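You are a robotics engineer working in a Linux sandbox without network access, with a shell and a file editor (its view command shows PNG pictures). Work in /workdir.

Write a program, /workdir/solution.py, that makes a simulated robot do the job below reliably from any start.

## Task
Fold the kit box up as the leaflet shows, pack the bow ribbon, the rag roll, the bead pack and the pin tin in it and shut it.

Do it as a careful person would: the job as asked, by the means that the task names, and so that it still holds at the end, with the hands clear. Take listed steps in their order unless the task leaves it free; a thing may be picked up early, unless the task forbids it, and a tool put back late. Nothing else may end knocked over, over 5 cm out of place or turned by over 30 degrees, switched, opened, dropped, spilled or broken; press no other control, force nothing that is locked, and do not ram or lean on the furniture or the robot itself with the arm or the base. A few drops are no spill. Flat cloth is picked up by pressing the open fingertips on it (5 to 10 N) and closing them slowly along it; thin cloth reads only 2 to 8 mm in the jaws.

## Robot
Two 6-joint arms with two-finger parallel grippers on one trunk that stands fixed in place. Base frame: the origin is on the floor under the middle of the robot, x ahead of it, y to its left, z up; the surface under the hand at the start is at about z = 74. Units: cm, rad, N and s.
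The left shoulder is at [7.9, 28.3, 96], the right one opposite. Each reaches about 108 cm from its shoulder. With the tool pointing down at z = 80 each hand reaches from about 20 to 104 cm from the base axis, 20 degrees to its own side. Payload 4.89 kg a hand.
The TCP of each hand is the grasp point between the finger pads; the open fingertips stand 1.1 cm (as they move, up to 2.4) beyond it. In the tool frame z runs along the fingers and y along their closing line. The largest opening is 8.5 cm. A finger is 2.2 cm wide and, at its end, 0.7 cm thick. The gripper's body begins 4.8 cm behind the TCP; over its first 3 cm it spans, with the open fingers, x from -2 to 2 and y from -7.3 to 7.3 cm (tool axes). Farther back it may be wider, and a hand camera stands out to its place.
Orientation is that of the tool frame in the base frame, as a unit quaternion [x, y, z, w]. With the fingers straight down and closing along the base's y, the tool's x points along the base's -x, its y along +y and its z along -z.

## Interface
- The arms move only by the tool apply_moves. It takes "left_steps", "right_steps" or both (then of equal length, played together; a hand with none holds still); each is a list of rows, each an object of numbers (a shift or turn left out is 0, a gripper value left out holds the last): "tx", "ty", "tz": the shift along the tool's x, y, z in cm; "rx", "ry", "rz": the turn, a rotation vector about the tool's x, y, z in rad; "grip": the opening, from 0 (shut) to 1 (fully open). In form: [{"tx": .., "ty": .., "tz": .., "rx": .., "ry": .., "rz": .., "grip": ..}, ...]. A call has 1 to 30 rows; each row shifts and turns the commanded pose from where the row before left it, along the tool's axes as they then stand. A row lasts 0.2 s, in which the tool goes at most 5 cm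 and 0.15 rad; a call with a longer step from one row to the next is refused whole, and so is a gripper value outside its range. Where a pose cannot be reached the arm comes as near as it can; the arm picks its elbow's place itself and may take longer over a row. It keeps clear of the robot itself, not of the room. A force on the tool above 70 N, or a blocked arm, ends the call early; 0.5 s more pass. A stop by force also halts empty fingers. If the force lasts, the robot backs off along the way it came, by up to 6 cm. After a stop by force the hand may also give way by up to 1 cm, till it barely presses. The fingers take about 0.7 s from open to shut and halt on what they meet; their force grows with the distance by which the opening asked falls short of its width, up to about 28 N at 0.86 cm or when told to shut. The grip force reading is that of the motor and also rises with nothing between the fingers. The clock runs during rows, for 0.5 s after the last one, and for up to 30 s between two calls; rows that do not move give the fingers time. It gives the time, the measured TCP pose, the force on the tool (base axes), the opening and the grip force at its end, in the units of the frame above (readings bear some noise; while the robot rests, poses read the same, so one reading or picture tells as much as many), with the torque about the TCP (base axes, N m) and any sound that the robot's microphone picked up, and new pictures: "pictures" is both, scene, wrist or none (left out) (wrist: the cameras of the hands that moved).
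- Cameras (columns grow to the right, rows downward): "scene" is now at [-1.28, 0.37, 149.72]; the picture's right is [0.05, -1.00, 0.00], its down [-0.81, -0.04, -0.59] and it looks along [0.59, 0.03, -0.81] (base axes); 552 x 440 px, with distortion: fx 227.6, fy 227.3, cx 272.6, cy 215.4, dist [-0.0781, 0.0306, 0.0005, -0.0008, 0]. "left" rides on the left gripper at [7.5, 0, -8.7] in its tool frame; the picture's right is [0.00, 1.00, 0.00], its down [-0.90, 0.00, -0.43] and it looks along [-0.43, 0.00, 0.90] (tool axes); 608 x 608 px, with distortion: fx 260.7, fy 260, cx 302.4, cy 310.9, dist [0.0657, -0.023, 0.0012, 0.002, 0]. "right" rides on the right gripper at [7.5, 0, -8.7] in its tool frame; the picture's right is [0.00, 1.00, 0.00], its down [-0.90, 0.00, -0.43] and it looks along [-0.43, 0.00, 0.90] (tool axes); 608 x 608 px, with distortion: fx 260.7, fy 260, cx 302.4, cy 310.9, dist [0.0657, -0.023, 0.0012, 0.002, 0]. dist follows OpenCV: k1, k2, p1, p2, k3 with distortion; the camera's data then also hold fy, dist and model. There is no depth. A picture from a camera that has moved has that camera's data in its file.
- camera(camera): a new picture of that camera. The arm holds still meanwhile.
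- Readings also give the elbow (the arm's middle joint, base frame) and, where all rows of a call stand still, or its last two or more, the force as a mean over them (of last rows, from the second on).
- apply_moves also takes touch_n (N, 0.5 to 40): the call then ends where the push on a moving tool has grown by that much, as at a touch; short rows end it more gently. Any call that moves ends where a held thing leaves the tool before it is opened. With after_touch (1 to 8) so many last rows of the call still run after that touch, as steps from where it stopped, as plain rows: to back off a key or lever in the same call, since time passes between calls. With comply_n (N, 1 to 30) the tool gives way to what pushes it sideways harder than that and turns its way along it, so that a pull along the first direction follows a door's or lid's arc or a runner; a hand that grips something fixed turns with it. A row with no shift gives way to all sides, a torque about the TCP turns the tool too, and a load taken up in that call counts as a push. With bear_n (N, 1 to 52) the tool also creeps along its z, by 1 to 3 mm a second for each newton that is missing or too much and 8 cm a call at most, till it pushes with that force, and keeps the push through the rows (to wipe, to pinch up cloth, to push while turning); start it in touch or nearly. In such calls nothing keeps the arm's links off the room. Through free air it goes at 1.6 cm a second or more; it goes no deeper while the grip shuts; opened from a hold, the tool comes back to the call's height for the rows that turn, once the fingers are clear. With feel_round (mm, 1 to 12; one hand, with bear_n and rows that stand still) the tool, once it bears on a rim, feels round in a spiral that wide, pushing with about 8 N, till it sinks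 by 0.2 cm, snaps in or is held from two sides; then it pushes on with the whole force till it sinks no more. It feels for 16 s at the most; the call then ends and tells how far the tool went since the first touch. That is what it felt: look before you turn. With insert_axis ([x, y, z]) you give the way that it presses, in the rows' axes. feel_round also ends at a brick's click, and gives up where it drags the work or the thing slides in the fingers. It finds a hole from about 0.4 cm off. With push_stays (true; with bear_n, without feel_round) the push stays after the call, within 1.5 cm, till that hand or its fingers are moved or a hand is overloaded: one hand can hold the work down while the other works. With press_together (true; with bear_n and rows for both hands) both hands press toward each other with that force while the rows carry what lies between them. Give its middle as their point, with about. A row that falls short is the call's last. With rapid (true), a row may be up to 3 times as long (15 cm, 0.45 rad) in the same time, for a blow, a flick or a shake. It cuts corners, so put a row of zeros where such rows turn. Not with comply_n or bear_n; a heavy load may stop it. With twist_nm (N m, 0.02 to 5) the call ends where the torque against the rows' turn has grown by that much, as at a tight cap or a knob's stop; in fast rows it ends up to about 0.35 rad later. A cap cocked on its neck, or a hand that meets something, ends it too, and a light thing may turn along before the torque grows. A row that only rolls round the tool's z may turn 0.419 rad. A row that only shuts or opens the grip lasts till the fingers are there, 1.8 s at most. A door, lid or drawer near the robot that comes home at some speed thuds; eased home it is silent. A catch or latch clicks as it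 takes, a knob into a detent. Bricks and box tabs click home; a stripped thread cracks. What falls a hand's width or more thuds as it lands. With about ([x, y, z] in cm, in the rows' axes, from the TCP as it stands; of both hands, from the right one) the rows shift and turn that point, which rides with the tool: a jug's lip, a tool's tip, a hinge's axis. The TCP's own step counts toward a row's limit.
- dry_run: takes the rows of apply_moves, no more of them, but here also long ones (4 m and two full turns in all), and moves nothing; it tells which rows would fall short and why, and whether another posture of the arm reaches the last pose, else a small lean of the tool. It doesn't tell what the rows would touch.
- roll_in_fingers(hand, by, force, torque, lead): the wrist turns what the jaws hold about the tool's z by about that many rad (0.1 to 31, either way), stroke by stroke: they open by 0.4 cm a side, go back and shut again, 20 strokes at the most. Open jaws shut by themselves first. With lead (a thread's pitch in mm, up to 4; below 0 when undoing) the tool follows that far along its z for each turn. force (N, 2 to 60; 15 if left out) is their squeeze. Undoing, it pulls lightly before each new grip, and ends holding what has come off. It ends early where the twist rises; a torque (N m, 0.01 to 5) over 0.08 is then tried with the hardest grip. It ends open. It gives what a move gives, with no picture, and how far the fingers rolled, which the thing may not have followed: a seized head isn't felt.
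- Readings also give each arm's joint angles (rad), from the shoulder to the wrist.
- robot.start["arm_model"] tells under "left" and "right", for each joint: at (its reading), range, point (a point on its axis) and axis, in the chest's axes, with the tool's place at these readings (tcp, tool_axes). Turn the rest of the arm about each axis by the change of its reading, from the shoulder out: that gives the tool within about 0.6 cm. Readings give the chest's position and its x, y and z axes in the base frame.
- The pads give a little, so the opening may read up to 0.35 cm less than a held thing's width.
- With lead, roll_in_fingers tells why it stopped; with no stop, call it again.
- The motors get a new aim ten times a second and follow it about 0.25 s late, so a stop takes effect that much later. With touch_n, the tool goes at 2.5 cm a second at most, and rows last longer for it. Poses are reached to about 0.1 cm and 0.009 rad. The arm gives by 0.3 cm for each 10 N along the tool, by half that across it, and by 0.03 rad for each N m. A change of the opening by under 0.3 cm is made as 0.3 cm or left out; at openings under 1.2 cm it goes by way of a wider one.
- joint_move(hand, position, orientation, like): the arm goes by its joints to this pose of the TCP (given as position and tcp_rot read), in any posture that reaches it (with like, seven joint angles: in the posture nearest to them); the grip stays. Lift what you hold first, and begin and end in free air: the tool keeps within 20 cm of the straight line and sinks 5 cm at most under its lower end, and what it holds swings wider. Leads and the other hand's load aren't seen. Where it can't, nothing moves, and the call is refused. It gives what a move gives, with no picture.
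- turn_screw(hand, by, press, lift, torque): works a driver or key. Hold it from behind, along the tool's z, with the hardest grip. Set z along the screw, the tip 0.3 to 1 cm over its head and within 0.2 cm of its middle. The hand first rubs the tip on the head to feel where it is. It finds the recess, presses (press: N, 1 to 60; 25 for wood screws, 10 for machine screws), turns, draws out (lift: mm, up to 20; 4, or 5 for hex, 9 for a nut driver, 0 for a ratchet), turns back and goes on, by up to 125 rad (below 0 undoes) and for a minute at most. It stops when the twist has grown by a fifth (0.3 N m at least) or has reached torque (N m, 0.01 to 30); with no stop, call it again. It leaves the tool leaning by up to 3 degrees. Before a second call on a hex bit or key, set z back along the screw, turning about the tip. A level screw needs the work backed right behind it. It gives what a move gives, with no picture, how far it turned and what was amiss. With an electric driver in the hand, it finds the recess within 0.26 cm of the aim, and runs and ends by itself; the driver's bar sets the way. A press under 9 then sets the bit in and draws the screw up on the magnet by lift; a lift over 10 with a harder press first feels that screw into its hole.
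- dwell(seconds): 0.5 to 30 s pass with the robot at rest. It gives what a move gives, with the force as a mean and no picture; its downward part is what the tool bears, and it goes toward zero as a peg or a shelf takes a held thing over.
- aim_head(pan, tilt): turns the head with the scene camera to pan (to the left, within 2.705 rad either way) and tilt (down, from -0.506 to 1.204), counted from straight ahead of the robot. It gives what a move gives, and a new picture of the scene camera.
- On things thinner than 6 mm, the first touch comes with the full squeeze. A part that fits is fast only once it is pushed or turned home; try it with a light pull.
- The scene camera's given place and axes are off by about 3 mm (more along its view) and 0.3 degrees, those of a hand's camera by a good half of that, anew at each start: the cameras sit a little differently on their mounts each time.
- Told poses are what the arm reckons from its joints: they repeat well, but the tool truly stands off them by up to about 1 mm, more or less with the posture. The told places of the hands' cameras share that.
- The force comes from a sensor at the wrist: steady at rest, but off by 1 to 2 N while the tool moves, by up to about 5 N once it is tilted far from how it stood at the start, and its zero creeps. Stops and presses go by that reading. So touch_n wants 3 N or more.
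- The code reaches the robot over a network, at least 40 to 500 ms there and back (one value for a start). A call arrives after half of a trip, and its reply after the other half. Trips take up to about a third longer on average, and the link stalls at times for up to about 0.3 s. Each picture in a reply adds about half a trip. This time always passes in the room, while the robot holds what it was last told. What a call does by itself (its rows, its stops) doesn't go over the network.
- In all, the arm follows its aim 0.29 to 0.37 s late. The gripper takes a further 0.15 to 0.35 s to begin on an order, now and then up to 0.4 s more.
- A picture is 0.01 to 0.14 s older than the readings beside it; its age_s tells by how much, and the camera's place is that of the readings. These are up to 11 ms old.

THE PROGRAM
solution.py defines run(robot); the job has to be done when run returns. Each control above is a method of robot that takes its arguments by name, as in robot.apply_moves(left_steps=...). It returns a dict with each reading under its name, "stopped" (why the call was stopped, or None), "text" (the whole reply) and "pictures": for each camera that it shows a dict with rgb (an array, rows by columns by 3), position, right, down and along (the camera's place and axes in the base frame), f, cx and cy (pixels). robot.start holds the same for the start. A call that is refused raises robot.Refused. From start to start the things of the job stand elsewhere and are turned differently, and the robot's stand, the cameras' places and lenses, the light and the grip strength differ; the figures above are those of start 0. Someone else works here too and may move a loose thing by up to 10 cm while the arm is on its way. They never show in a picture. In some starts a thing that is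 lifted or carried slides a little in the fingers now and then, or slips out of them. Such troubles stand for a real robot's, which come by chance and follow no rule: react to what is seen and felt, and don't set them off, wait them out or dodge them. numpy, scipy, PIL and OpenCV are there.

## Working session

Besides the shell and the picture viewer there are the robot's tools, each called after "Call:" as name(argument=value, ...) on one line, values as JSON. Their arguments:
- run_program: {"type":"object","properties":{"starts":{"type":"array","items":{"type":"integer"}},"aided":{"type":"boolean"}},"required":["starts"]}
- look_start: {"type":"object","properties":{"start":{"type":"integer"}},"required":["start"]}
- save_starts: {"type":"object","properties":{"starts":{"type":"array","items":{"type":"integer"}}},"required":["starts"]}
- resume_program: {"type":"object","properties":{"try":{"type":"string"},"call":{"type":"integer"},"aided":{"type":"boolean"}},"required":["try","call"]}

Start 0 reads:
time: 0.0
left_position: [57.12, 35.69, 104.64]
left_tcp_rot: [0.0, 1.0, 0.0, 0.0]
left_wrist_force: [0.0, 0.0, 0.0]
left_wrist_torque: [0.0, 0.0, 0.0]
left_finger_gap: 8.51
left_finger_force: 0.1
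left_joint angles: [-0.14, 0.042, 0.0, 1.777, 1.819, 1.571, -0.14]
left_elbow: [7.82, 41.6, 138.52]
right_position: [52.79, -18.83, 107.71]
right_tcp_rot: [0.0, 1.0, 0.001, 0.0]
right_wrist_force: [0.0, 0.0, 0.0]
right_wrist_torque: [0.0, 0.0, 0.0]
right_finger_gap: 8.51
right_finger_force: 0.1
right_joint angles: [0.201, 0.042, 0.0, 1.698, 1.74, 1.569, 0.201]
right_elbow: [7.6, -41.01, 138.49]
chest position: [-0.0, 0.02, 96.01]
chest axes: [[1.0, 0.0, 0.0], [0.0, 1.0, 0.0], [0.0, 0.0, 1.0]]
head pan, tilt: [0.051, 0.939]
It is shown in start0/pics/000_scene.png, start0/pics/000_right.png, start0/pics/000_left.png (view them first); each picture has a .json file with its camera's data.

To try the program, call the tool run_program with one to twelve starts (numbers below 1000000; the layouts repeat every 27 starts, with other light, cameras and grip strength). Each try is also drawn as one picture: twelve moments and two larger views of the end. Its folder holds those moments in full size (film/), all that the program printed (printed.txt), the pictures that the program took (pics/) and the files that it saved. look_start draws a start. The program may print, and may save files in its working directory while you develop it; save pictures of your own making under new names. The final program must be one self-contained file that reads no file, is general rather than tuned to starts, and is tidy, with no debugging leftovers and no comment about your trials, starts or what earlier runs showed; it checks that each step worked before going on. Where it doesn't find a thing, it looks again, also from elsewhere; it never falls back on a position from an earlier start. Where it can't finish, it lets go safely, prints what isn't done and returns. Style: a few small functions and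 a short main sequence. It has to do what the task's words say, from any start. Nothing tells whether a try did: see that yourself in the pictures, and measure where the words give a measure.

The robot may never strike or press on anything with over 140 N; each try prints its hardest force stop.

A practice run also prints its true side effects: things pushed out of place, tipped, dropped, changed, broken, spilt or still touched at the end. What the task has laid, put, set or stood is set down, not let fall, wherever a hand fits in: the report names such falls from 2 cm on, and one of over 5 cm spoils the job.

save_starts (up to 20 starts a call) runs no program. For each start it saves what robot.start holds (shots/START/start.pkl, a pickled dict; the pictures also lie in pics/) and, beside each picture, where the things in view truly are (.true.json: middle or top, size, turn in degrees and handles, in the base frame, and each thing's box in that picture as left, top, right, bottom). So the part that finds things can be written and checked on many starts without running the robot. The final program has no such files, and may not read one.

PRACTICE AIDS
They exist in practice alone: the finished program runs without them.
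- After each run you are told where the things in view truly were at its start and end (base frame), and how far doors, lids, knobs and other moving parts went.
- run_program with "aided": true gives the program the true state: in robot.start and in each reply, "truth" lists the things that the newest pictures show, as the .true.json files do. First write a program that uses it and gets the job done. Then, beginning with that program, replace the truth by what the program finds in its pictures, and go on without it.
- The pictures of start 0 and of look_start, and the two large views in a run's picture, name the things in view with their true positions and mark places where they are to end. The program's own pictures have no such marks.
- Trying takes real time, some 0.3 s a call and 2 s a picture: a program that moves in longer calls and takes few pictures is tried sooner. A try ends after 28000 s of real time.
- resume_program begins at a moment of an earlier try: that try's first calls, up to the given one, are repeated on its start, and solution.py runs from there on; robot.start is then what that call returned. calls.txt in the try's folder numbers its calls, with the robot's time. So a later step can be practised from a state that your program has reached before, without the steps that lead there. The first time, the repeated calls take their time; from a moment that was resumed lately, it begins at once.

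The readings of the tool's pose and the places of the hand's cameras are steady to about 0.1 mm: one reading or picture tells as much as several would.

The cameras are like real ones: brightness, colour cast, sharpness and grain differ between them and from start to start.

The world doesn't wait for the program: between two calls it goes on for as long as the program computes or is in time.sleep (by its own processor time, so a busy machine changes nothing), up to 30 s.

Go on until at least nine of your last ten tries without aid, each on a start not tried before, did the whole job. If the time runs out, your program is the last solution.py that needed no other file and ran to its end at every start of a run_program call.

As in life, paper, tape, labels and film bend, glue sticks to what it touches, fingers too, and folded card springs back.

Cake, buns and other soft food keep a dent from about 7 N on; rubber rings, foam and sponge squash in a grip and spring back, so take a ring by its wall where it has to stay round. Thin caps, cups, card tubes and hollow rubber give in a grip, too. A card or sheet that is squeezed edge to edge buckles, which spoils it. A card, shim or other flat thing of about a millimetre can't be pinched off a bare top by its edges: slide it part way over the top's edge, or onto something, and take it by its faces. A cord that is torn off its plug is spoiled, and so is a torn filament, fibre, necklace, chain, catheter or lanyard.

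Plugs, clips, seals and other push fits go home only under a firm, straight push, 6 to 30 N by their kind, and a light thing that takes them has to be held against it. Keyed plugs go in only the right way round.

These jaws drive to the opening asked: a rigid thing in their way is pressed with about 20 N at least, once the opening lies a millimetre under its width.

```bash
cd /workdir; ls -laR . | head -50; cat start0/pics/*.json; nproc; free -g; python3 -c "import cv2, scipy, numpy; print(cv2.__version__, scipy.__version__, numpy.__version__)"; pip list 2>/dev/null
```

```text
.:
total 16
drwxr-xr-x  4 agent agent 4096 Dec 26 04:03 .
drwxr-xr-x 22 root  root  4096 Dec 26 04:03 ..
drwxr-xr-x  2 agent agent 4096 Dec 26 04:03 pics
drwxr-xr-x  3 agent agent 4096 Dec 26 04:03 start0

./pics:
total 8
drwxr-xr-x 2 agent agent 4096 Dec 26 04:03 .
drwxr-xr-x 4 agent agent 4096 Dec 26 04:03 ..

./start0:
total 12
drwxr-xr-x 3 agent agent 4096 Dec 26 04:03 .
drwxr-xr-x 4 agent agent 4096 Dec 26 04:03 ..
drwxr-xr-x 2 agent agent 4096 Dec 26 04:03 pics

./start0/pics:
total 1420
drwxr-xr-x 2 agent agent   4096 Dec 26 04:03 .
drwxr-xr-x 3 agent agent   4096 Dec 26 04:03 ..
-rw-r--r-- 1 agent agent    269 Jan  1  1970 000_left.json
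-rw-r--r-- 1 agent agent 512208 Jan  1  1970 000_left.png
-rw-r--r-- 1 agent agent    270 Jan  1  1970 000_right.json
-rw-r--r-- 1 agent agent 561293 Jan  1  1970 000_right.png
-rw-r--r-- 1 agent agent    272 Jan  1  1970 000_scene.json
-rw-r--r-- 1 agent agent 350810 Jan  1  1970 000_scene.png
{"position": [49.6, 35.76, 113.35], "right": [0.0001, 1.0, -0.0007], "down": [0.9028, 0.0002, 0.4302], "along": [0.4302, -0.0008, -0.9028], "f": 260.7, "cx": 302.4, "cy": 310.9, "fy": 260.0, "dist": [0.0657, -0.023, 0.0012, 0.002, 0], "model": "radial", "age_s": 0.028}{"position": [45.37, -18.84, 116.45], "right": [0.0005, 1.0, 0.0011], "down": [0.9022, -0.0009, 0.4314], "along": [0.4314, 0.0007, -0.9022], "f": 260.7, "cx": 302.4, "cy": 310.9, "fy": 260.0, "dist": [0.0657, -0.023, 0.0012, 0.002, 0], "model": "radial", "age_s": 0.019}{"position": [-1.28, 0.37, 149.72], "right": [0.0501, -0.9987, 0.0], "down": [-0.8058, -0.0405, -0.5908], "along": [0.59, 0.0296, -0.8068], "f": 227.6, "cx": 272.6, "cy": 215.4, "fy": 227.3, "dist": [-0.0781, 0.0306, 0.0005, -0.0008, 0], "model": "radial", "age_s": 0.038}2
               total        used        free      shared  buff/cache   available
Mem:               3           0           3           0           0           3
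Swap:              0           0           0
4.12.0 1.16.1 2.3.5
```

View /workdir/start0/pics/000_scene.png

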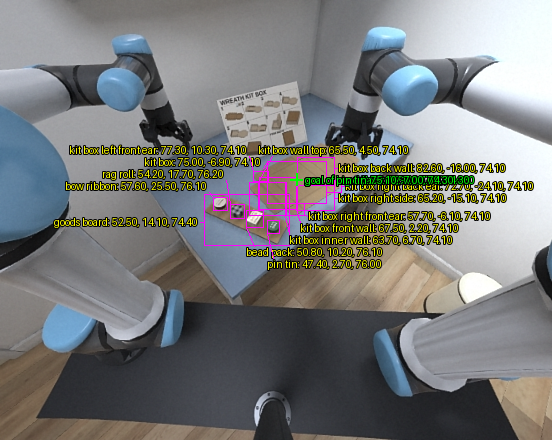

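View /workdir/start0/pics/000_right.png

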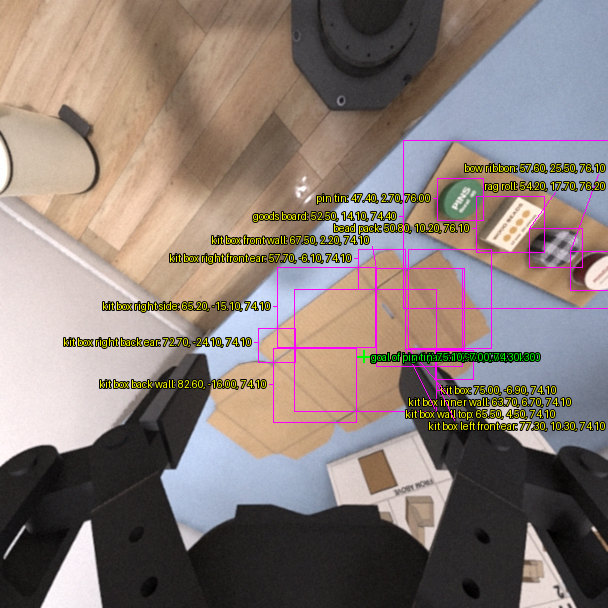

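View /workdir/start0/pics/000_left.png

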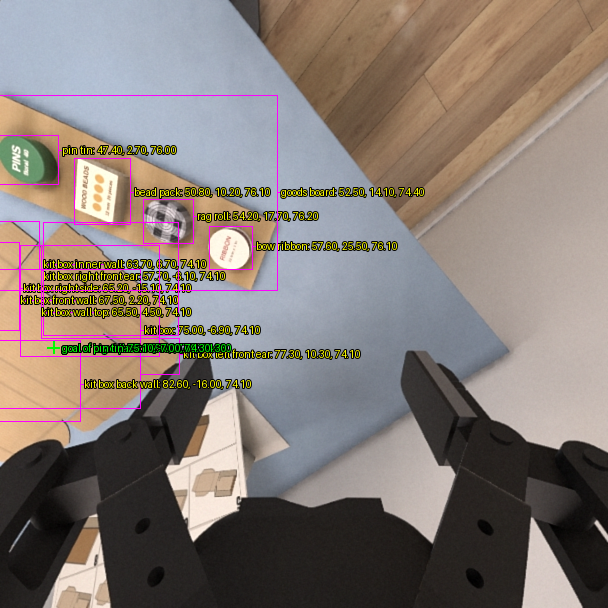

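Call:
save_starts(starts=[0,1,2,3,4,5,6,7,8,9,10,11,12,13,14,15,16,17,18,19])

```text
shots/0: start.pkl, pics/000_scene.true.json, pics/000_right.true.json, pics/000_left.true.json
shots/1: start.pkl, pics/000_scene.true.json, pics/000_right.true.json, pics/000_left.true.json
shots/2: start.pkl, pics/000_scene.true.json, pics/000_right.true.json, pics/000_left.true.json
shots/3: start.pkl, pics/000_scene.true.json, pics/000_right.true.json, pics/000_left.true.json
shots/4: start.pkl, pics/000_scene.true.json, pics/000_right.true.json, pics/000_left.true.json
shots/5: start.pkl, pics/000_scene.true.json, pics/000_right.true.json, pics/000_left.true.json
shots/6: start.pkl, pics/000_scene.true.json, pics/000_right.true.json, pics/000_left.true.json
shots/7: start.pkl, pics/000_scene.true.json, pics/000_right.true.json, pics/000_left.true.json
shots/8: start.pkl, pics/000_scene.true.json, pics/000_right.true.json, pics/000_left.true.json
shots/9: start.pkl, pics/000_scene.true.json, pics/000_right.true.json, pics/000_left.true.json
shots/10: start.pkl, pics/000_scene.true.json, pics/000_right.true.json, pics/000_left.true.json
shots/11: start.pkl, pics/000_scene.true.json, pics/000_right.true.json, pics/000_left.true.json
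shots/12: start.pkl, pics/000_scene.true.json, pics/000_right.true.json, pics/000_left.true.json
shots/13: start.pkl, pics/000_scene.true.json, pics/000_right.true.json, pics/000_left.true.json
shots/14: start.pkl, pics/000_scene.true.json, pics/000_right.true.json, pics/000_left.true.json
shots/15: start.pkl, pics/000_scene.true.json, pics/000_right.true.json, pics/000_left.true.json
shots/16: start.pkl, pics/000_scene.true.json, pics/000_right.true.json, pics/000_left.true.json
shots/17: start.pkl, pics/000_scene.true.json, pics/000_right.true.json, pics/000_left.true.json
shots/18: start.pkl, pics/000_scene.true.json, pics/000_right.true.json, pics/000_left.true.json
shots/19: start.pkl, pics/000_scene.true.json, pics/000_right.true.json, pics/000_left.true.json
```

Call:
save_starts(starts=[20,21,22,23,24,25,26])

```text
shots/20: start.pkl, pics/000_scene.true.json, pics/000_right.true.json, pics/000_left.true.json
shots/21: start.pkl, pics/000_scene.true.json, pics/000_right.true.json, pics/000_left.true.json
shots/22: start.pkl, pics/000_scene.true.json, pics/000_right.true.json, pics/000_left.true.json
shots/23: start.pkl, pics/000_scene.true.json, pics/000_right.true.json, pics/000_left.true.json
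shots/24: start.pkl, pics/000_scene.true.json, pics/000_right.true.json, pics/000_left.true.json
shots/25: start.pkl, pics/000_scene.true.json, pics/000_right.true.json, pics/000_left.true.json
shots/26: start.pkl, pics/000_scene.true.json, pics/000_right.true.json, pics/000_left.true.json
```

```bash
cd /workdir; ls shots/0 shots/0/pics; cat shots/0/pics/000_scene.true.json; echo; python3 -c "
import pickle
d=pickle.load(open('shots/0/start.pkl','rb'))
for k,v in d.items():
    if k=='pictures':
        for c,p in v.items(): print(c,{a:(b if a!='rgb' else b.shape) for a,b in p.items()})
    else: print(k,':',v)
"
```

```text
shots/0:
pics
start.pkl

shots/0/pics:
000_left.json
000_left.png
000_left.true.json
000_right.json
000_right.png
000_right.true.json
000_scene.json
000_scene.png
000_scene.true.json
{"time_s": 0.0, "things": [{"name": "kit box", "centre": [75.0, -6.9, 74.1], "size": [20.3, 18.3, 0.3], "yaw": -140.0, "tilt": 0, "foot_top_z": [74.0, 74.3], "box": [267, 161, 326, 203]}, {"name": "bow ribbon", "centre": [57.6, 25.5, 76.1], "size": [5.4, 5.4, 2.5], "yaw": 156.0, "tilt": 0, "foot_top_z": [74.9, 77.4], "box": [213, 197, 227, 210]}, {"name": "kit box inside", "top": [75.1, -7.0, 74.3], "size": [17.6, 14.6], "yaw": -140.0}, {"name": "rag roll", "centre": [54.2, 17.7, 76.2], "size": [5.2, 5.2, 2.6], "yaw": 156.0, "tilt": 0, "foot_top_z": [74.9, 77.5], "box": [230, 204, 244, 218]}, {"name": "bead pack", "centre": [50.8, 10.2, 76.1], "size": [6.0, 4.4, 2.4], "yaw": 156.0, "tilt": 0, "foot_top_z": [74.9, 77.3], "box": [246, 210, 263, 227]}, {"name": "pin tin", "centre": [47.4, 2.7, 76.0], "size": [5.0, 5.0, 2.2], "yaw": 156.0, "tilt": 0, "foot_top_z": [74.9, 77.1], "box": [267, 220, 279, 233]}, {"name": "kit box right side", "centre": [65.2, -15.1, 74.1], "moves":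 "turns", "axis": [-0.64, 0.77, 0.0], "pivot": [67.2, -13.4, 74.1], "now": 0.0, "shut_open": [90.0, 0.0], "box": [297, 185, 334, 210]}, {"name": "kit box right front ear", "centre": [57.7, -6.1, 74.1], "handles": [[56.6, -4.1, 74.1]], "moves": "turns", "axis": [0.77, 0.64, 0.0], "pivot": [59.5, -8.4, 74.1], "now": -0.0, "shut_open": [90.0, 0.0], "box": [286, 203, 304, 215]}, {"name": "goods board", "centre": [52.5, 14.1, 74.4], "size": [11.0, 34.0, 0.9], "yaw": 156.0, "tilt": 0, "foot_top_z": [74.0, 74.9], "box": [204, 194, 289, 245]}, {"name": "kit box right back ear", "centre": [72.7, -24.1, 74.1], "handles": [[74.5, -25.6, 74.1]], "moves": "turns", "axis": [-0.77, -0.64, 0.0], "pivot": [70.8, -21.9, 74.1], "now": 0.0, "shut_open": [90.0, 0.0], "box": [326, 180, 341, 192]}, {"name": "kit box front wall", "centre": [67.5, 2.2, 74.1], "moves": "turns", "axis": [0.77, 0.64, 0.0], "pivot": [69.2, 0.1, 74.1], "now": -0.0, "shut_open": [90.0, 0.0], "box": [259, 177, 296, 209]}, {"name": "kit box inner wall", "centre": [63.7, 6.7, 74.1], "handles": [[62.5, 8.1, 74.1]], "moves": "turns", "axis": [0.77, 0.64, 0.0], "pivot": [65.3, 4.7, 74.1], "now": -0.0, "shut_open": [90.0, 0.0], "box": [249, 182, 285, 215]}, {"name": "kit box wall top", "centre": [65.5, 4.5, 74.1], "moves": "turns", "axis": [0.77, 0.64, 0.0], "pivot": [65.8, 4.2, 74.1], "now": -0.0, "shut_open": [90.0, 0.0], "box": [258, 182, 286, 209]}, {"name": "kit box left front ear", "centre": [77.3, 10.3, 74.1], "handles": [[75.1, 11.4, 74.1]], "moves": "turns", "axis": [0.77, 0.64, 0.0], "pivot": [79.3, 8.1, 74.1], "now": -0.0, "shut_open": [90.0, 0.0], "box": [253, 171, 268, 181]}, {"name": "kit box back wall", "centre": [82.6, -16.0, 74.1], "moves": "turns", "axis": [-0.77, -0.64, 0.0], "pivot": [80.9, -13.9, 74.1],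 "now": -0.0, "shut_open": [90.0, 0.0], "box": [297, 157, 334, 185]}]}
stopped : None
text : time: 0.0
left_position: [57.12, 35.69, 104.64]
left_tcp_rot: [0.0, 1.0, 0.0, 0.0]
left_wrist_force: [0.0, 0.0, 0.0]
left_wrist_torque: [0.0, 0.0, 0.0]
left_finger_gap: 8.51
left_finger_force: 0.1
left_joint angles: [-0.14, 0.042, 0.0, 1.777, 1.819, 1.571, -0.14]
left_elbow: [7.82, 41.6, 138.52]
right_position: [52.79, -18.83, 107.71]
right_tcp_rot: [0.0, 1.0, 0.001, 0.0]
right_wrist_force: [0.0, 0.0, 0.0]
right_wrist_torque: [0.0, 0.0, 0.0]
right_finger_gap: 8.51
right_finger_force: 0.1
right_joint angles: [0.201, 0.042, 0.0, 1.698, 1.74, 1.569, 0.201]
right_elbow: [7.6, -41.01, 138.49]
chest position: [-0.0, 0.02, 96.01]
chest axes: [[1.0, 0.0, 0.0], [0.0, 1.0, 0.0], [0.0, 0.0, 1.0]]
head pan, tilt: [0.051, 0.939]
time : 0.0
left_position : [57.12, 35.69, 104.64]
left_tcp_rot : [0.0, 1.0, 0.0, 0.0]
left_wrist_force : [0.0, 0.0, 0.0]
left_wrist_torque : [0.0, 0.0, 0.0]
left_finger_gap : 8.51
left_finger_force : 0.1
left_joint angles : [-0.14, 0.042, 0.0, 1.777, 1.819, 1.571, -0.14]
left_elbow : [7.82, 41.6, 138.52]
right_position : [52.79, -18.83, 107.71]
right_tcp_rot : [0.0, 1.0, 0.001, 0.0]
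right_wrist_force : [0.0, 0.0, 0.0]
right_wrist_torque : [0.0, 0.0, 0.0]
right_finger_gap : 8.51
right_finger_force : 0.1
right_joint angles : [0.201, 0.042, 0.0, 1.698, 1.74, 1.569, 0.201]
right_elbow : [7.6, -41.01, 138.49]
chest position : [-0.0, 0.02, 96.01]
chest axes : [[1.0, 0.0, 0.0], [0.0, 1.0, 0.0], [0.0, 0.0, 1.0]]
head pan, tilt : [0.051, 0.939]
scene {'position': array([ -1.28,   0.37, 149.72]), 'right': array([ 0.0501, -0.9987,  0.    ]), 'down': array([-0.8058, -0.0405, -0.5908]), 'along': array([ 0.59  ,  0.0296, -0.8068]), 'f': 227.6, 'cx': 272.6, 'cy': 215.4, 'fy': 227.3, 'dist': array([-0.0781,  0.0306,  0.0005, -0.0008,  0.    ]), 'model': 'radial', 'age_s': 0.038, 'rgb': (440, 552, 3)}
right {'position': array([ 45.37, -18.84, 116.45]), 'right': array([5.0e-04, 1.0e+00, 1.1e-03]), 'down': array([ 9.022e-01, -9.000e-04,  4.314e-01]), 'along': array([ 4.314e-01,  7.000e-04, -9.022e-01]), 'f': 260.7, 'cx': 302.4, 'cy': 310.9, 'fy': 260.0, 'dist': array([ 0.0657, -0.023 ,  0.0012,  0.002 ,  0.    ]), 'model': 'radial', 'age_s': 0.019, 'rgb': (608, 608, 3)}
left {'position': array([ 49.6 ,  35.76, 113.35]), 'right': array([ 1.e-04,  1.e+00, -7.e-04]), 'down': array([9.028e-01, 2.000e-04, 4.302e-01]), 'along': array([ 4.302e-01, -8.000e-04, -9.028e-01]), 'f': 260.7, 'cx': 302.4, 'cy': 310.9, 'fy': 260.0, 'dist': array([ 0.0657, -0.023 ,  0.0012,  0.002 ,  0.    ]), 'model': 'radial', 'age_s': 0.028, 'rgb': (608, 608, 3)}
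arm_model : {'left': {'at': [-0.14032, 0.04119, 0.0, 1.77744, 1.81811, 1.57062, -0.14032], 'range': [[-2.96706, 2.96706], [-1.65806, 1.95477], [0.0, 0.0], [0.03491, 2.86234], [-1.15192, 4.76475], [-2.96706, 2.96706], [-3.05433, 3.05433]], 'point': [[6.0, 42.0, 0.0], [7.93, 28.34, 0.0], [7.93, 28.34, 0.0], [7.83, 41.55, 42.46], [45.46, 46.86, 32.85], [47.23, 34.29, 32.85], [57.13, 35.68, 22.84]], 'axis': [[0.0, 0.0, -1.0], [-0.1398, 0.9902, 0.0], [0.0, 0.0, 0.0], [-0.1398, 0.9902, 0.0], [0.1398, -0.9902, 0.0], [0.9902, 0.1398, -0.0004], [0.0004, 0.0002, 1.0]], 'slides': [False, False, False, False, False, False, False], 'tcp': [57.13, 35.68, 8.64], 'tool_axes': [[-1.0, 0.0001, 0.0004], [0.0001, 1.0, -0.0002], [-0.0004, -0.0002, -1.0]]}, 'right': {'at': [0.20001, 0.04224, 0.0, 1.69751, 1.74079, 1.56975, 0.20001], 'range': [[-2.96706, 2.96706], [-1.65806, 1.95477], [0.0, 0.0], [0.03491, 2.86234], [-1.15192, 4.76475], [-2.96706, 2.96706], [-3.05433, 3.05433]], 'point': [[6.0, -42.0, 0.0], [3.26, -28.48, 0.0], [3.26, -28.48, 0.0], [7.62, -40.96, 42.46], [45.49, -33.28, 35.87], [42.97, -20.83, 35.87], [52.78, -18.83, 25.88]], 'axis': [[0.0, 0.0, 1.0], [-0.1987, 0.9801, 0.0], [0.0, 0.0, 0.0], [-0.1987, 0.9801, 0.0], [0.1987, -0.9801, 0.0], [-0.9801, -0.1987, -0.0009], [0.0007, 0.0012, -1.0]], 'slides': [False, False, False, False, False, False, False], 'tcp': [52.79, -18.82, 11.68], 'tool_axes': [[-1.0, 0.0, -0.0007], [0.0, 1.0, 0.0012], [0.0007, 0.0012, -1.0]]}}
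```

```bash
cd /workdir; cat > show_truth.py <<'E'
import json,sys
for s in range(27):
    T={}
    for c in ['scene','left','right']:
        for t in json.load(open(f'shots/{s}/pics/000_{c}.true.json'))['things']:
            T[t['name']]=t
    import pickle
    d=pickle.load(open(f'shots/{s}/start.pkl','rb'))
    b=T.get('kit box',{}); i=T.get('kit box inside',{}); g=T.get('goods board',{})
    print(s,b.get('centre'),b.get('size'),b.get('yaw'),i.get('size'),'| board',g.get('centre'),g.get('yaw'),g.get('size'),'| L',d['left_position'],'R',d['right_position'], d['chest position'], len(T))
    print('     ',[(n,T[n]['centre'],T[n]['size'],T[n]['yaw']) for n in ['bow ribbon','rag roll','bead pack','pin tin'] if n in T])
names=set()
for s in range(27):
    for c in ['scene','left','right']:
        for t in json.load(open(f'shots/{s}/pics/000_{c}.true.json'))['things']:
            names.add(t['name'])
print(names)
E
python3 show_truth.py
python3 -c "
from PIL import Image
ims=[Image.open(f'shots/{s}/pics/000_scene.png') for s in range(12)]
W=Image.new('RGB',(552*4,440*3))
for i,m in enumerate(ims): W.paste(m,((i%4)*552,(i//4)*440))
W.save('m1.png')
"
```

```text
0 [75.0, -6.9, 74.1] [20.3, 18.3, 0.3] -140.0 [17.6, 14.6] | board [52.5, 14.1, 74.4] 156.0 [11.0, 34.0, 0.9] | L [57.12, 35.69, 104.64] R [52.79, -18.83, 107.71] [-0.0, 0.02, 96.01] 15
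      [('bow ribbon', [57.6, 25.5, 76.1], [5.4, 5.4, 2.5], 156.0), ('rag roll', [54.2, 17.7, 76.2], [5.2, 5.2, 2.6], 156.0), ('bead pack', [50.8, 10.2, 76.1], [6.0, 4.4, 2.4], 156.0), ('pin tin', [47.4, 2.7, 76.0], [5.0, 5.0, 2.2], 156.0)]
1 [47.4, -51.3, 74.1] [20.3, 18.3, 0.3] 170.0 [17.6, 14.6] | board [57.0, -16.9, 74.4] 106.0 [11.0, 34.0, 0.9] | L [55.94, -2.93, 102.71] R [45.7, -66.55, 97.59] [0.0, -0.0, 95.99] 16
      [('bow ribbon', [69.0, -13.4, 76.1], [5.4, 5.4, 2.5], 106.0), ('rag roll', [60.8, -15.8, 76.2], [5.2, 5.2, 2.6], 106.0), ('bead pack', [53.0, -18.0, 76.1], [6.0, 4.4, 2.4], 106.0), ('pin tin', [45.0, -20.3, 76.0], [5.0, 5.0, 2.2], 106.0)]
2 [72.4, -25.8, 74.1] [20.3, 18.3, 0.3] -124.0 [17.6, 14.6] | board [58.0, 4.6, 74.4] 142.0 [11.0, 34.0, 0.9] | L [61.74, 11.22, 97.88] R [67.7, -42.81, 107.5] [0.0, -0.01, 96.02] 16
      [('bow ribbon', [65.7, 14.5, 76.1], [5.4, 5.4, 2.5], 142.0), ('rag roll', [60.5, 7.8, 76.2], [5.2, 5.2, 2.6], 142.0), ('bead pack', [55.4, 1.3, 76.1], [6.0, 4.4, 2.4], 142.0), ('pin tin', [50.3, -5.2, 76.0], [5.0, 5.0, 2.2], 142.0)]
3 [75.6, -17.0, 74.1] [20.3, 18.3, 0.3] -137.0 [17.6, 14.6] | board [57.7, 7.5, 74.4] -53.0 [11.0, 34.0, 0.9] | L [64.2, 21.0, 106.74] R [68.47, -39.69, 106.62] [0.01, 0.0, 96.01] 16
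      [('bow ribbon', [47.7, 0.0, 76.1], [5.4, 5.4, 2.5], -53.0), ('rag roll', [54.5, 5.1, 76.2], [5.2, 5.2, 2.6], -53.0), ('bead pack', [61.1, 10.0, 76.1], [6.0, 4.4, 2.4], -53.0), ('pin tin', [67.7, 14.9, 76.0], [5.0, 5.0, 2.2], -53.0)]
4 [40.0, -56.5, 74.1] [20.3, 18.3, 0.3] 175.0 [17.6, 14.6] | board [56.3, -18.4, 74.4] 114.0 [11.0, 34.0, 0.9] | L [47.03, -5.93, 97.93] R [38.29, -47.0, 97.7] [0.02, -0.0, 96.01] 16
      [('bow ribbon', [67.8, -13.4, 76.1], [5.4, 5.4, 2.5], 114.0), ('rag roll', [60.0, -16.8, 76.2], [5.2, 5.2, 2.6], 114.0), ('bead pack', [52.5, -20.1, 76.1], [6.0, 4.4, 2.4], 114.0), ('pin tin', [44.8, -23.4, 76.0], [5.0, 5.0, 2.2], 114.0)]
5 [34.8, -53.3, 74.1] [20.3, 18.3, 0.3] -171.0 [17.6, 14.6] | board None None None | L [56.01, -1.2, 105.89] R [41.49, -50.94, 103.03] [0.0, -0.03, 96.01] 16
      [('bow ribbon', [26.6, -23.5, 76.1], [5.4, 5.4, 2.5], -87.0), ('rag roll', [35.1, -23.0, 76.2], [5.2, 5.2, 2.6], -87.0), ('bead pack', [43.3, -22.5, 76.1], [6.0, 4.4, 2.4], -87.0), ('pin tin', [51.6, -22.0, 76.0], [5.0, 5.0, 2.2], -87.0)]
6 [43.6, -53.3, 74.1] [20.3, 18.3, 0.3] 157.0 [17.6, 14.6] | board None None None | L [56.02, -1.06, 102.72] R [54.37, -58.63, 100.17] [-0.01, 0.01, 95.97] 16
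      [('bow ribbon', [72.8, -27.5, 76.1], [5.4, 5.4, 2.5], 77.0), ('rag roll', [64.6, -25.6, 76.2], [5.2, 5.2, 2.6], 77.0), ('bead pack', [56.6, -23.8, 76.1], [6.0, 4.4, 2.4], 77.0), ('pin tin', [48.5, -22.0, 76.0], [5.0, 5.0, 2.2], 77.0)]
7 [34.6, -58.5, 74.1] [20.3, 18.3, 0.3] -174.0 [17.6, 14.6] | board [41.1, -24.4, 74.4] -95.0 [11.0, 34.0, 0.9] | L [55.94, -3.12, 101.91] R [42.94, -46.39, 103.6] [0.01, 0.0, 96.0] 16
      [('bow ribbon', [28.7, -23.3, 76.1], [5.4, 5.4, 2.5], -95.0), ('rag roll', [37.1, -24.0, 76.2], [5.2, 5.2, 2.6], -95.0), ('bead pack', [45.3, -24.7, 76.1], [6.0, 4.4, 2.4], -95.0), ('pin tin', [53.6, -25.4, 76.0], [5.0, 5.0, 2.2], -95.0)]
8 [69.8, -23.9, 74.1] [20.3, 18.3, 0.3] -154.0 [17.6, 14.6] | board [53.0, -0.9, 74.4] 109.0 [11.0, 34.0, 0.9] | L [64.13, 8.42, 98.66] R [50.38, -37.06, 107.5] [-0.0, 0.01, 95.99] 16
      [('bow ribbon', [64.8, 3.2, 76.1], [5.4, 5.4, 2.5], 109.0), ('rag roll', [56.8, 0.4, 76.2], [5.2, 5.2, 2.6], 109.0), ('bead pack', [49.0, -2.2, 76.1], [6.0, 4.4, 2.4], 109.0), ('pin tin', [41.2, -5.0, 76.0], [5.0, 5.0, 2.2], 109.0)]
9 [33.5, -54.4, 74.1] [20.3, 18.3, 0.3] -174.0 [17.6, 14.6] | board [39.7, -20.7, 74.4] -92.0 [11.0, 34.0, 0.9] | L [47.29, -3.87, 101.61] R [40.0, -47.77, 108.14] [-0.01, -0.01, 96.0] 16
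      [('bow ribbon', [27.2, -20.2, 76.1], [5.4, 5.4, 2.5], -92.0), ('rag roll', [35.7, -20.6, 76.2], [5.2, 5.2, 2.6], -92.0), ('bead pack', [43.9, -20.9, 76.1], [6.0, 4.4, 2.4], -92.0), ('pin tin', [52.2, -21.3, 76.0], [5.0, 5.0, 2.2], -92.0)]
10 [72.1, -7.5, 74.1] [20.3, 18.3, 0.3] -132.0 [17.6, 14.6] | board [62.5, 32.5, 74.4] 105.0 [11.0, 34.0, 0.9] | L [47.57, 39.59, 98.6] R [55.84, -4.62, 107.96] [0.02, 0.0, 96.0] 16
      [('bow ribbon', [74.6, 35.7, 76.1], [5.4, 5.4, 2.5], 105.0), ('rag roll', [66.4, 33.6, 76.2], [5.2, 5.2, 2.6], 105.0), ('bead pack', [58.4, 31.4, 76.1], [6.0, 4.4, 2.4], 105.0), ('pin tin', [50.4, 29.3, 76.0], [5.0, 5.0, 2.2], 105.0)]
11 [37.0, -53.4, 74.1] [20.3, 18.3, 0.3] -172.0 [17.6, 14.6] | board None None None | L [38.13, -7.28, 108.19] R [37.11, -51.09, 104.73] [0.01, -0.01, 95.99] 16
      [('bow ribbon', [27.3, -18.9, 76.1], [5.4, 5.4, 2.5], -101.0), ('rag roll', [35.7, -20.5, 76.2], [5.2, 5.2, 2.6], -101.0), ('bead pack', [43.7, -22.0, 76.1], [6.0, 4.4, 2.4], -101.0), ('pin tin', [51.9, -23.6, 76.0], [5.0, 5.0, 2.2], -101.0)]
12 [69.2, 5.5, 74.1] [20.3, 18.3, 0.3] -160.0 [17.6, 14.6] | board [58.2, 34.2, 74.4] 103.0 [11.0, 34.0, 0.9] | L [50.3, 43.57, 103.78] R [55.88, 3.83, 103.96] [-0.01, -0.0, 95.99] 16
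      [('bow ribbon', [70.4, 36.9, 76.1], [5.4, 5.4, 2.5], 103.0), ('rag roll', [62.1, 35.0, 76.2], [5.2, 5.2, 2.6], 103.0), ('bead pack', [54.2, 33.2, 76.1], [6.0, 4.4, 2.4], 103.0), ('pin tin', [46.1, 31.4, 76.0], [5.0, 5.0, 2.2], 103.0)]
13 [74.2, -4.8, 74.1] [20.3, 18.3, 0.3] -125.0 [17.6, 14.6] | board None None None | L [63.79, 45.15, 106.81] R [70.16, -24.88, 97.71] [0.03, 0.0, 96.0] 16
      [('bow ribbon', [48.9, 9.9, 76.1], [5.4, 5.4, 2.5], -28.0), ('rag roll', [52.9, 17.3, 76.2], [5.2, 5.2, 2.6], -28.0), ('bead pack', [56.8, 24.5, 76.1], [6.0, 4.4, 2.4], -28.0), ('pin tin', [60.7, 31.8, 76.0], [5.0, 5.0, 2.2], -28.0)]
14 [69.3, -9.6, 74.1] [20.3, 18.3, 0.3] -134.0 [17.6, 14.6] | board [55.1, 17.1, 74.4] -54.0 [11.0, 34.0, 0.9] | L [52.1, 29.81, 103.21] R [53.64, -16.29, 99.34] [-0.0, 0.01, 95.99] 16
      [('bow ribbon', [44.9, 9.8, 76.1], [5.4, 5.4, 2.5], -54.0), ('rag roll', [51.8, 14.8, 76.2], [5.2, 5.2, 2.6], -54.0), ('bead pack', [58.5, 19.6, 76.1], [6.0, 4.4, 2.4], -54.0), ('pin tin', [65.2, 24.4, 76.0], [5.0, 5.0, 2.2], -54.0)]
15 [78.1, -14.9, 74.1] [20.3, 18.3, 0.3] -146.0 [17.6, 14.6] | board [64.1, 16.4, 74.4] -32.0 [11.0, 34.0, 0.9] | L [59.6, 29.74, 105.94] R [68.53, -31.02, 102.69] [0.02, -0.0, 95.99] 16
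      [('bow ribbon', [57.5, 5.8, 76.1], [5.4, 5.4, 2.5], -32.0), ('rag roll', [62.0, 13.0, 76.2], [5.2, 5.2, 2.6], -32.0), ('bead pack', [66.3, 20.0, 76.1], [6.0, 4.4, 2.4], -32.0), ('pin tin', [70.7, 27.0, 76.0], [5.0, 5.0, 2.2], -32.0)]
16 [33.7, -49.9, 74.1] [20.3, 18.3, 0.3] 176.0 [17.6, 14.6] | board [38.6, -23.5, 74.4] -94.0 [11.0, 34.0, 0.9] | L [46.99, -6.41, 101.91] R [42.82, -55.5, 101.98] [0.01, -0.0, 96.0] 16
      [('bow ribbon', [26.2, -22.7, 76.1], [5.4, 5.4, 2.5], -94.0), ('rag roll', [34.6, -23.2, 76.2], [5.2, 5.2, 2.6], -94.0), ('bead pack', [42.8, -23.8, 76.1], [6.0, 4.4, 2.4], -94.0), ('pin tin', [51.1, -24.3, 76.0], [5.0, 5.0, 2.2], -94.0)]
17 [76.5, -22.9, 74.1] [20.3, 18.3, 0.3] -141.0 [17.6, 14.6] | board [63.6, 18.2, 74.4] 104.0 [11.0, 34.0, 0.9] | L [52.1, 20.57, 100.95] R [65.43, -29.86, 105.49] [0.02, 0.0, 96.0] 16
      [('bow ribbon', [75.7, 21.2, 76.1], [5.4, 5.4, 2.5], 104.0), ('rag roll', [67.5, 19.2, 76.2], [5.2, 5.2, 2.6], 104.0), ('bead pack', [59.5, 17.2, 76.1], [6.0, 4.4, 2.4], 104.0), ('pin tin', [51.5, 15.2, 76.0], [5.0, 5.0, 2.2], 104.0)]
18 [39.3, -65.2, 74.1] [20.3, 18.3, 0.3] 172.0 [17.6, 14.6] | board None None None | L [46.72, -8.1, 103.61] R [49.27, -58.87, 98.72] [-0.0, -0.01, 95.99] 16
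      [('bow ribbon', [54.9, -22.9, 76.1], [5.4, 5.4, 2.5], 114.0), ('rag roll', [47.1, -26.4, 76.2], [5.2, 5.2, 2.6], 114.0), ('bead pack', [39.6, -29.7, 76.1], [6.0, 4.4, 2.4], 114.0), ('pin tin', [32.1, -33.1, 76.0], [5.0, 5.0, 2.2], 114.0)]
19 [82.1, -25.6, 74.1] [20.3, 18.3, 0.3] -148.0 [17.6, 14.6] | board [68.4, 13.2, 74.4] 168.0 [11.0, 34.0, 0.9] | L [58.55, 27.2, 106.51] R [67.62, -35.4, 101.07] [-0.0, 0.0, 95.99] 16
      [('bow ribbon', [71.1, 25.4, 76.1], [5.4, 5.4, 2.5], 168.0), ('rag roll', [69.3, 17.1, 76.2], [5.2, 5.2, 2.6], 168.0), ('bead pack', [67.6, 9.1, 76.1], [6.0, 4.4, 2.4], 168.0), ('pin tin', [65.8, 1.0, 76.0], [5.0, 5.0, 2.2], 168.0)]
20 [34.0, -62.3, 74.1] [20.3, 18.3, 0.3] -179.0 [17.6, 14.6] | board [38.8, -23.3, 74.4] -59.0 [11.0, 34.0, 0.9] | L [46.99, -6.26, 98.88] R [49.75, -56.47, 108.21] [0.01, -0.01, 95.99] 16
      [('bow ribbon', [28.1, -29.8, 76.1], [5.4, 5.4, 2.5], -59.0), ('rag roll', [35.4, -25.4, 76.2], [5.2, 5.2, 2.6], -59.0), ('bead pack', [42.4, -21.1, 76.1], [6.0, 4.4, 2.4], -59.0), ('pin tin', [49.4, -16.7, 76.0], [5.0, 5.0, 2.2], -59.0)]
21 [45.4, -60.4, 74.1] [20.3, 18.3, 0.3] -157.0 [17.6, 14.6] | board [46.6, -21.4, 74.4] -74.0 [11.0, 34.0, 0.9] | L [55.94, -3.22, 99.69] R [43.51, -45.89, 106.72] [0.02, 0.0, 95.99] 16
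      [('bow ribbon', [34.6, -24.9, 76.1], [5.4, 5.4, 2.5], -74.0), ('rag roll', [42.8, -22.5, 76.2], [5.2, 5.2, 2.6], -74.0), ('bead pack', [50.7, -20.2, 76.1], [6.0, 4.4, 2.4], -74.0), ('pin tin', [58.6, -17.9, 76.0], [5.0, 5.0, 2.2], -74.0)]
22 [76.8, -3.7, 74.1] [20.3, 18.3, 0.3] -175.0 [17.6, 14.6] | board [57.9, 20.9, 74.4] -32.0 [11.0, 34.0, 0.9] | L [55.31, 38.24, 102.04] R [55.69, -5.99, 106.5] [-0.0, 0.01, 96.01] 16
      [('bow ribbon', [51.2, 10.3, 76.1], [5.4, 5.4, 2.5], -32.0), ('rag roll', [55.7, 17.5, 76.2], [5.2, 5.2, 2.6], -32.0), ('bead pack', [60.1, 24.4, 76.1], [6.0, 4.4, 2.4], -32.0), ('pin tin', [64.6, 31.4, 76.0], [5.0, 5.0, 2.2], -32.0)]
23 [44.7, -61.0, 74.1] [20.3, 18.3, 0.3] 155.0 [17.6, 14.6] | board None None None | L [55.99, -2.25, 107.58] R [45.3, -61.27, 100.69] [0.01, -0.0, 96.01] 16
      [('bow ribbon', [52.0, -28.3, 76.1], [5.4, 5.4, 2.5], -61.0), ('rag roll', [59.4, -24.2, 76.2], [5.2, 5.2, 2.6], -61.0), ('bead pack', [66.5, -20.1, 76.1], [6.0, 4.4, 2.4], -61.0), ('pin tin', [73.8, -16.1, 76.0], [5.0, 5.0, 2.2], -61.0)]
24 [47.4, -55.4, 74.1] [20.3, 18.3, 0.3] -151.0 [17.6, 14.6] | board [45.7, -21.1, 74.4] -81.0 [11.0, 34.0, 0.9] | L [55.33, -8.65, 99.95] R [48.41, -51.94, 106.21] [-0.0, -0.0, 96.0] 16
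      [('bow ribbon', [33.4, -23.1, 76.1], [5.4, 5.4, 2.5], -81.0), ('rag roll', [41.8, -21.7, 76.2], [5.2, 5.2, 2.6], -81.0), ('bead pack', [49.9, -20.4, 76.1], [6.0, 4.4, 2.4], -81.0), ('pin tin', [58.0, -19.1, 76.0], [5.0, 5.0, 2.2], -81.0)]
25 [36.0, -55.0, 74.1] [20.3, 18.3, 0.3] 158.0 [17.6, 14.6] | board [43.8, -21.4, 74.4] -93.0 [11.0, 34.0, 0.9] | L [56.0, -1.3, 97.36] R [42.51, -63.18, 101.51] [0.01, 0.01, 96.0] 16
      [('bow ribbon', [31.3, -20.7, 76.1], [5.4, 5.4, 2.5], -93.0), ('rag roll', [39.8, -21.1, 76.2], [5.2, 5.2, 2.6], -93.0), ('bead pack', [48.0, -21.6, 76.1], [6.0, 4.4, 2.4], -93.0), ('pin tin', [56.2, -22.1, 76.0], [5.0, 5.0, 2.2], -93.0)]
26 [36.0, -55.6, 74.1] [20.3, 18.3, 0.3] -161.0 [17.6, 14.6] | board None None None | L [55.83, -4.88, 106.52] R [36.04, -52.55, 103.24] [-0.01, -0.01, 95.99] 16
      [('bow ribbon', [32.4, -26.5, 76.1], [5.4, 5.4, 2.5], -78.0), ('rag roll', [40.7, -24.7, 76.2], [5.2, 5.2, 2.6], -78.0), ('bead pack', [48.7, -23.0, 76.1], [6.0, 4.4, 2.4], -78.0), ('pin tin', [56.8, -21.2, 76.0], [5.0, 5.0, 2.2], -78.0)]
{'kit box inside', 'kit box lid flap', 'kit box inner wall', 'bead pack', 'kit box', 'kit box lid', 'kit box right lid wing', 'kit box left lid wing', 'kit box right back ear', 'kit box back wall', 'kit box left side', 'box leaflet', 'kit box right front ear', 'kit box left front ear', 'kit box wall top', 'kit box left back ear', 'rag roll', 'goods board', 'kit box front wall', 'pin tin', 'kit box right side', 'bow ribbon'}
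```

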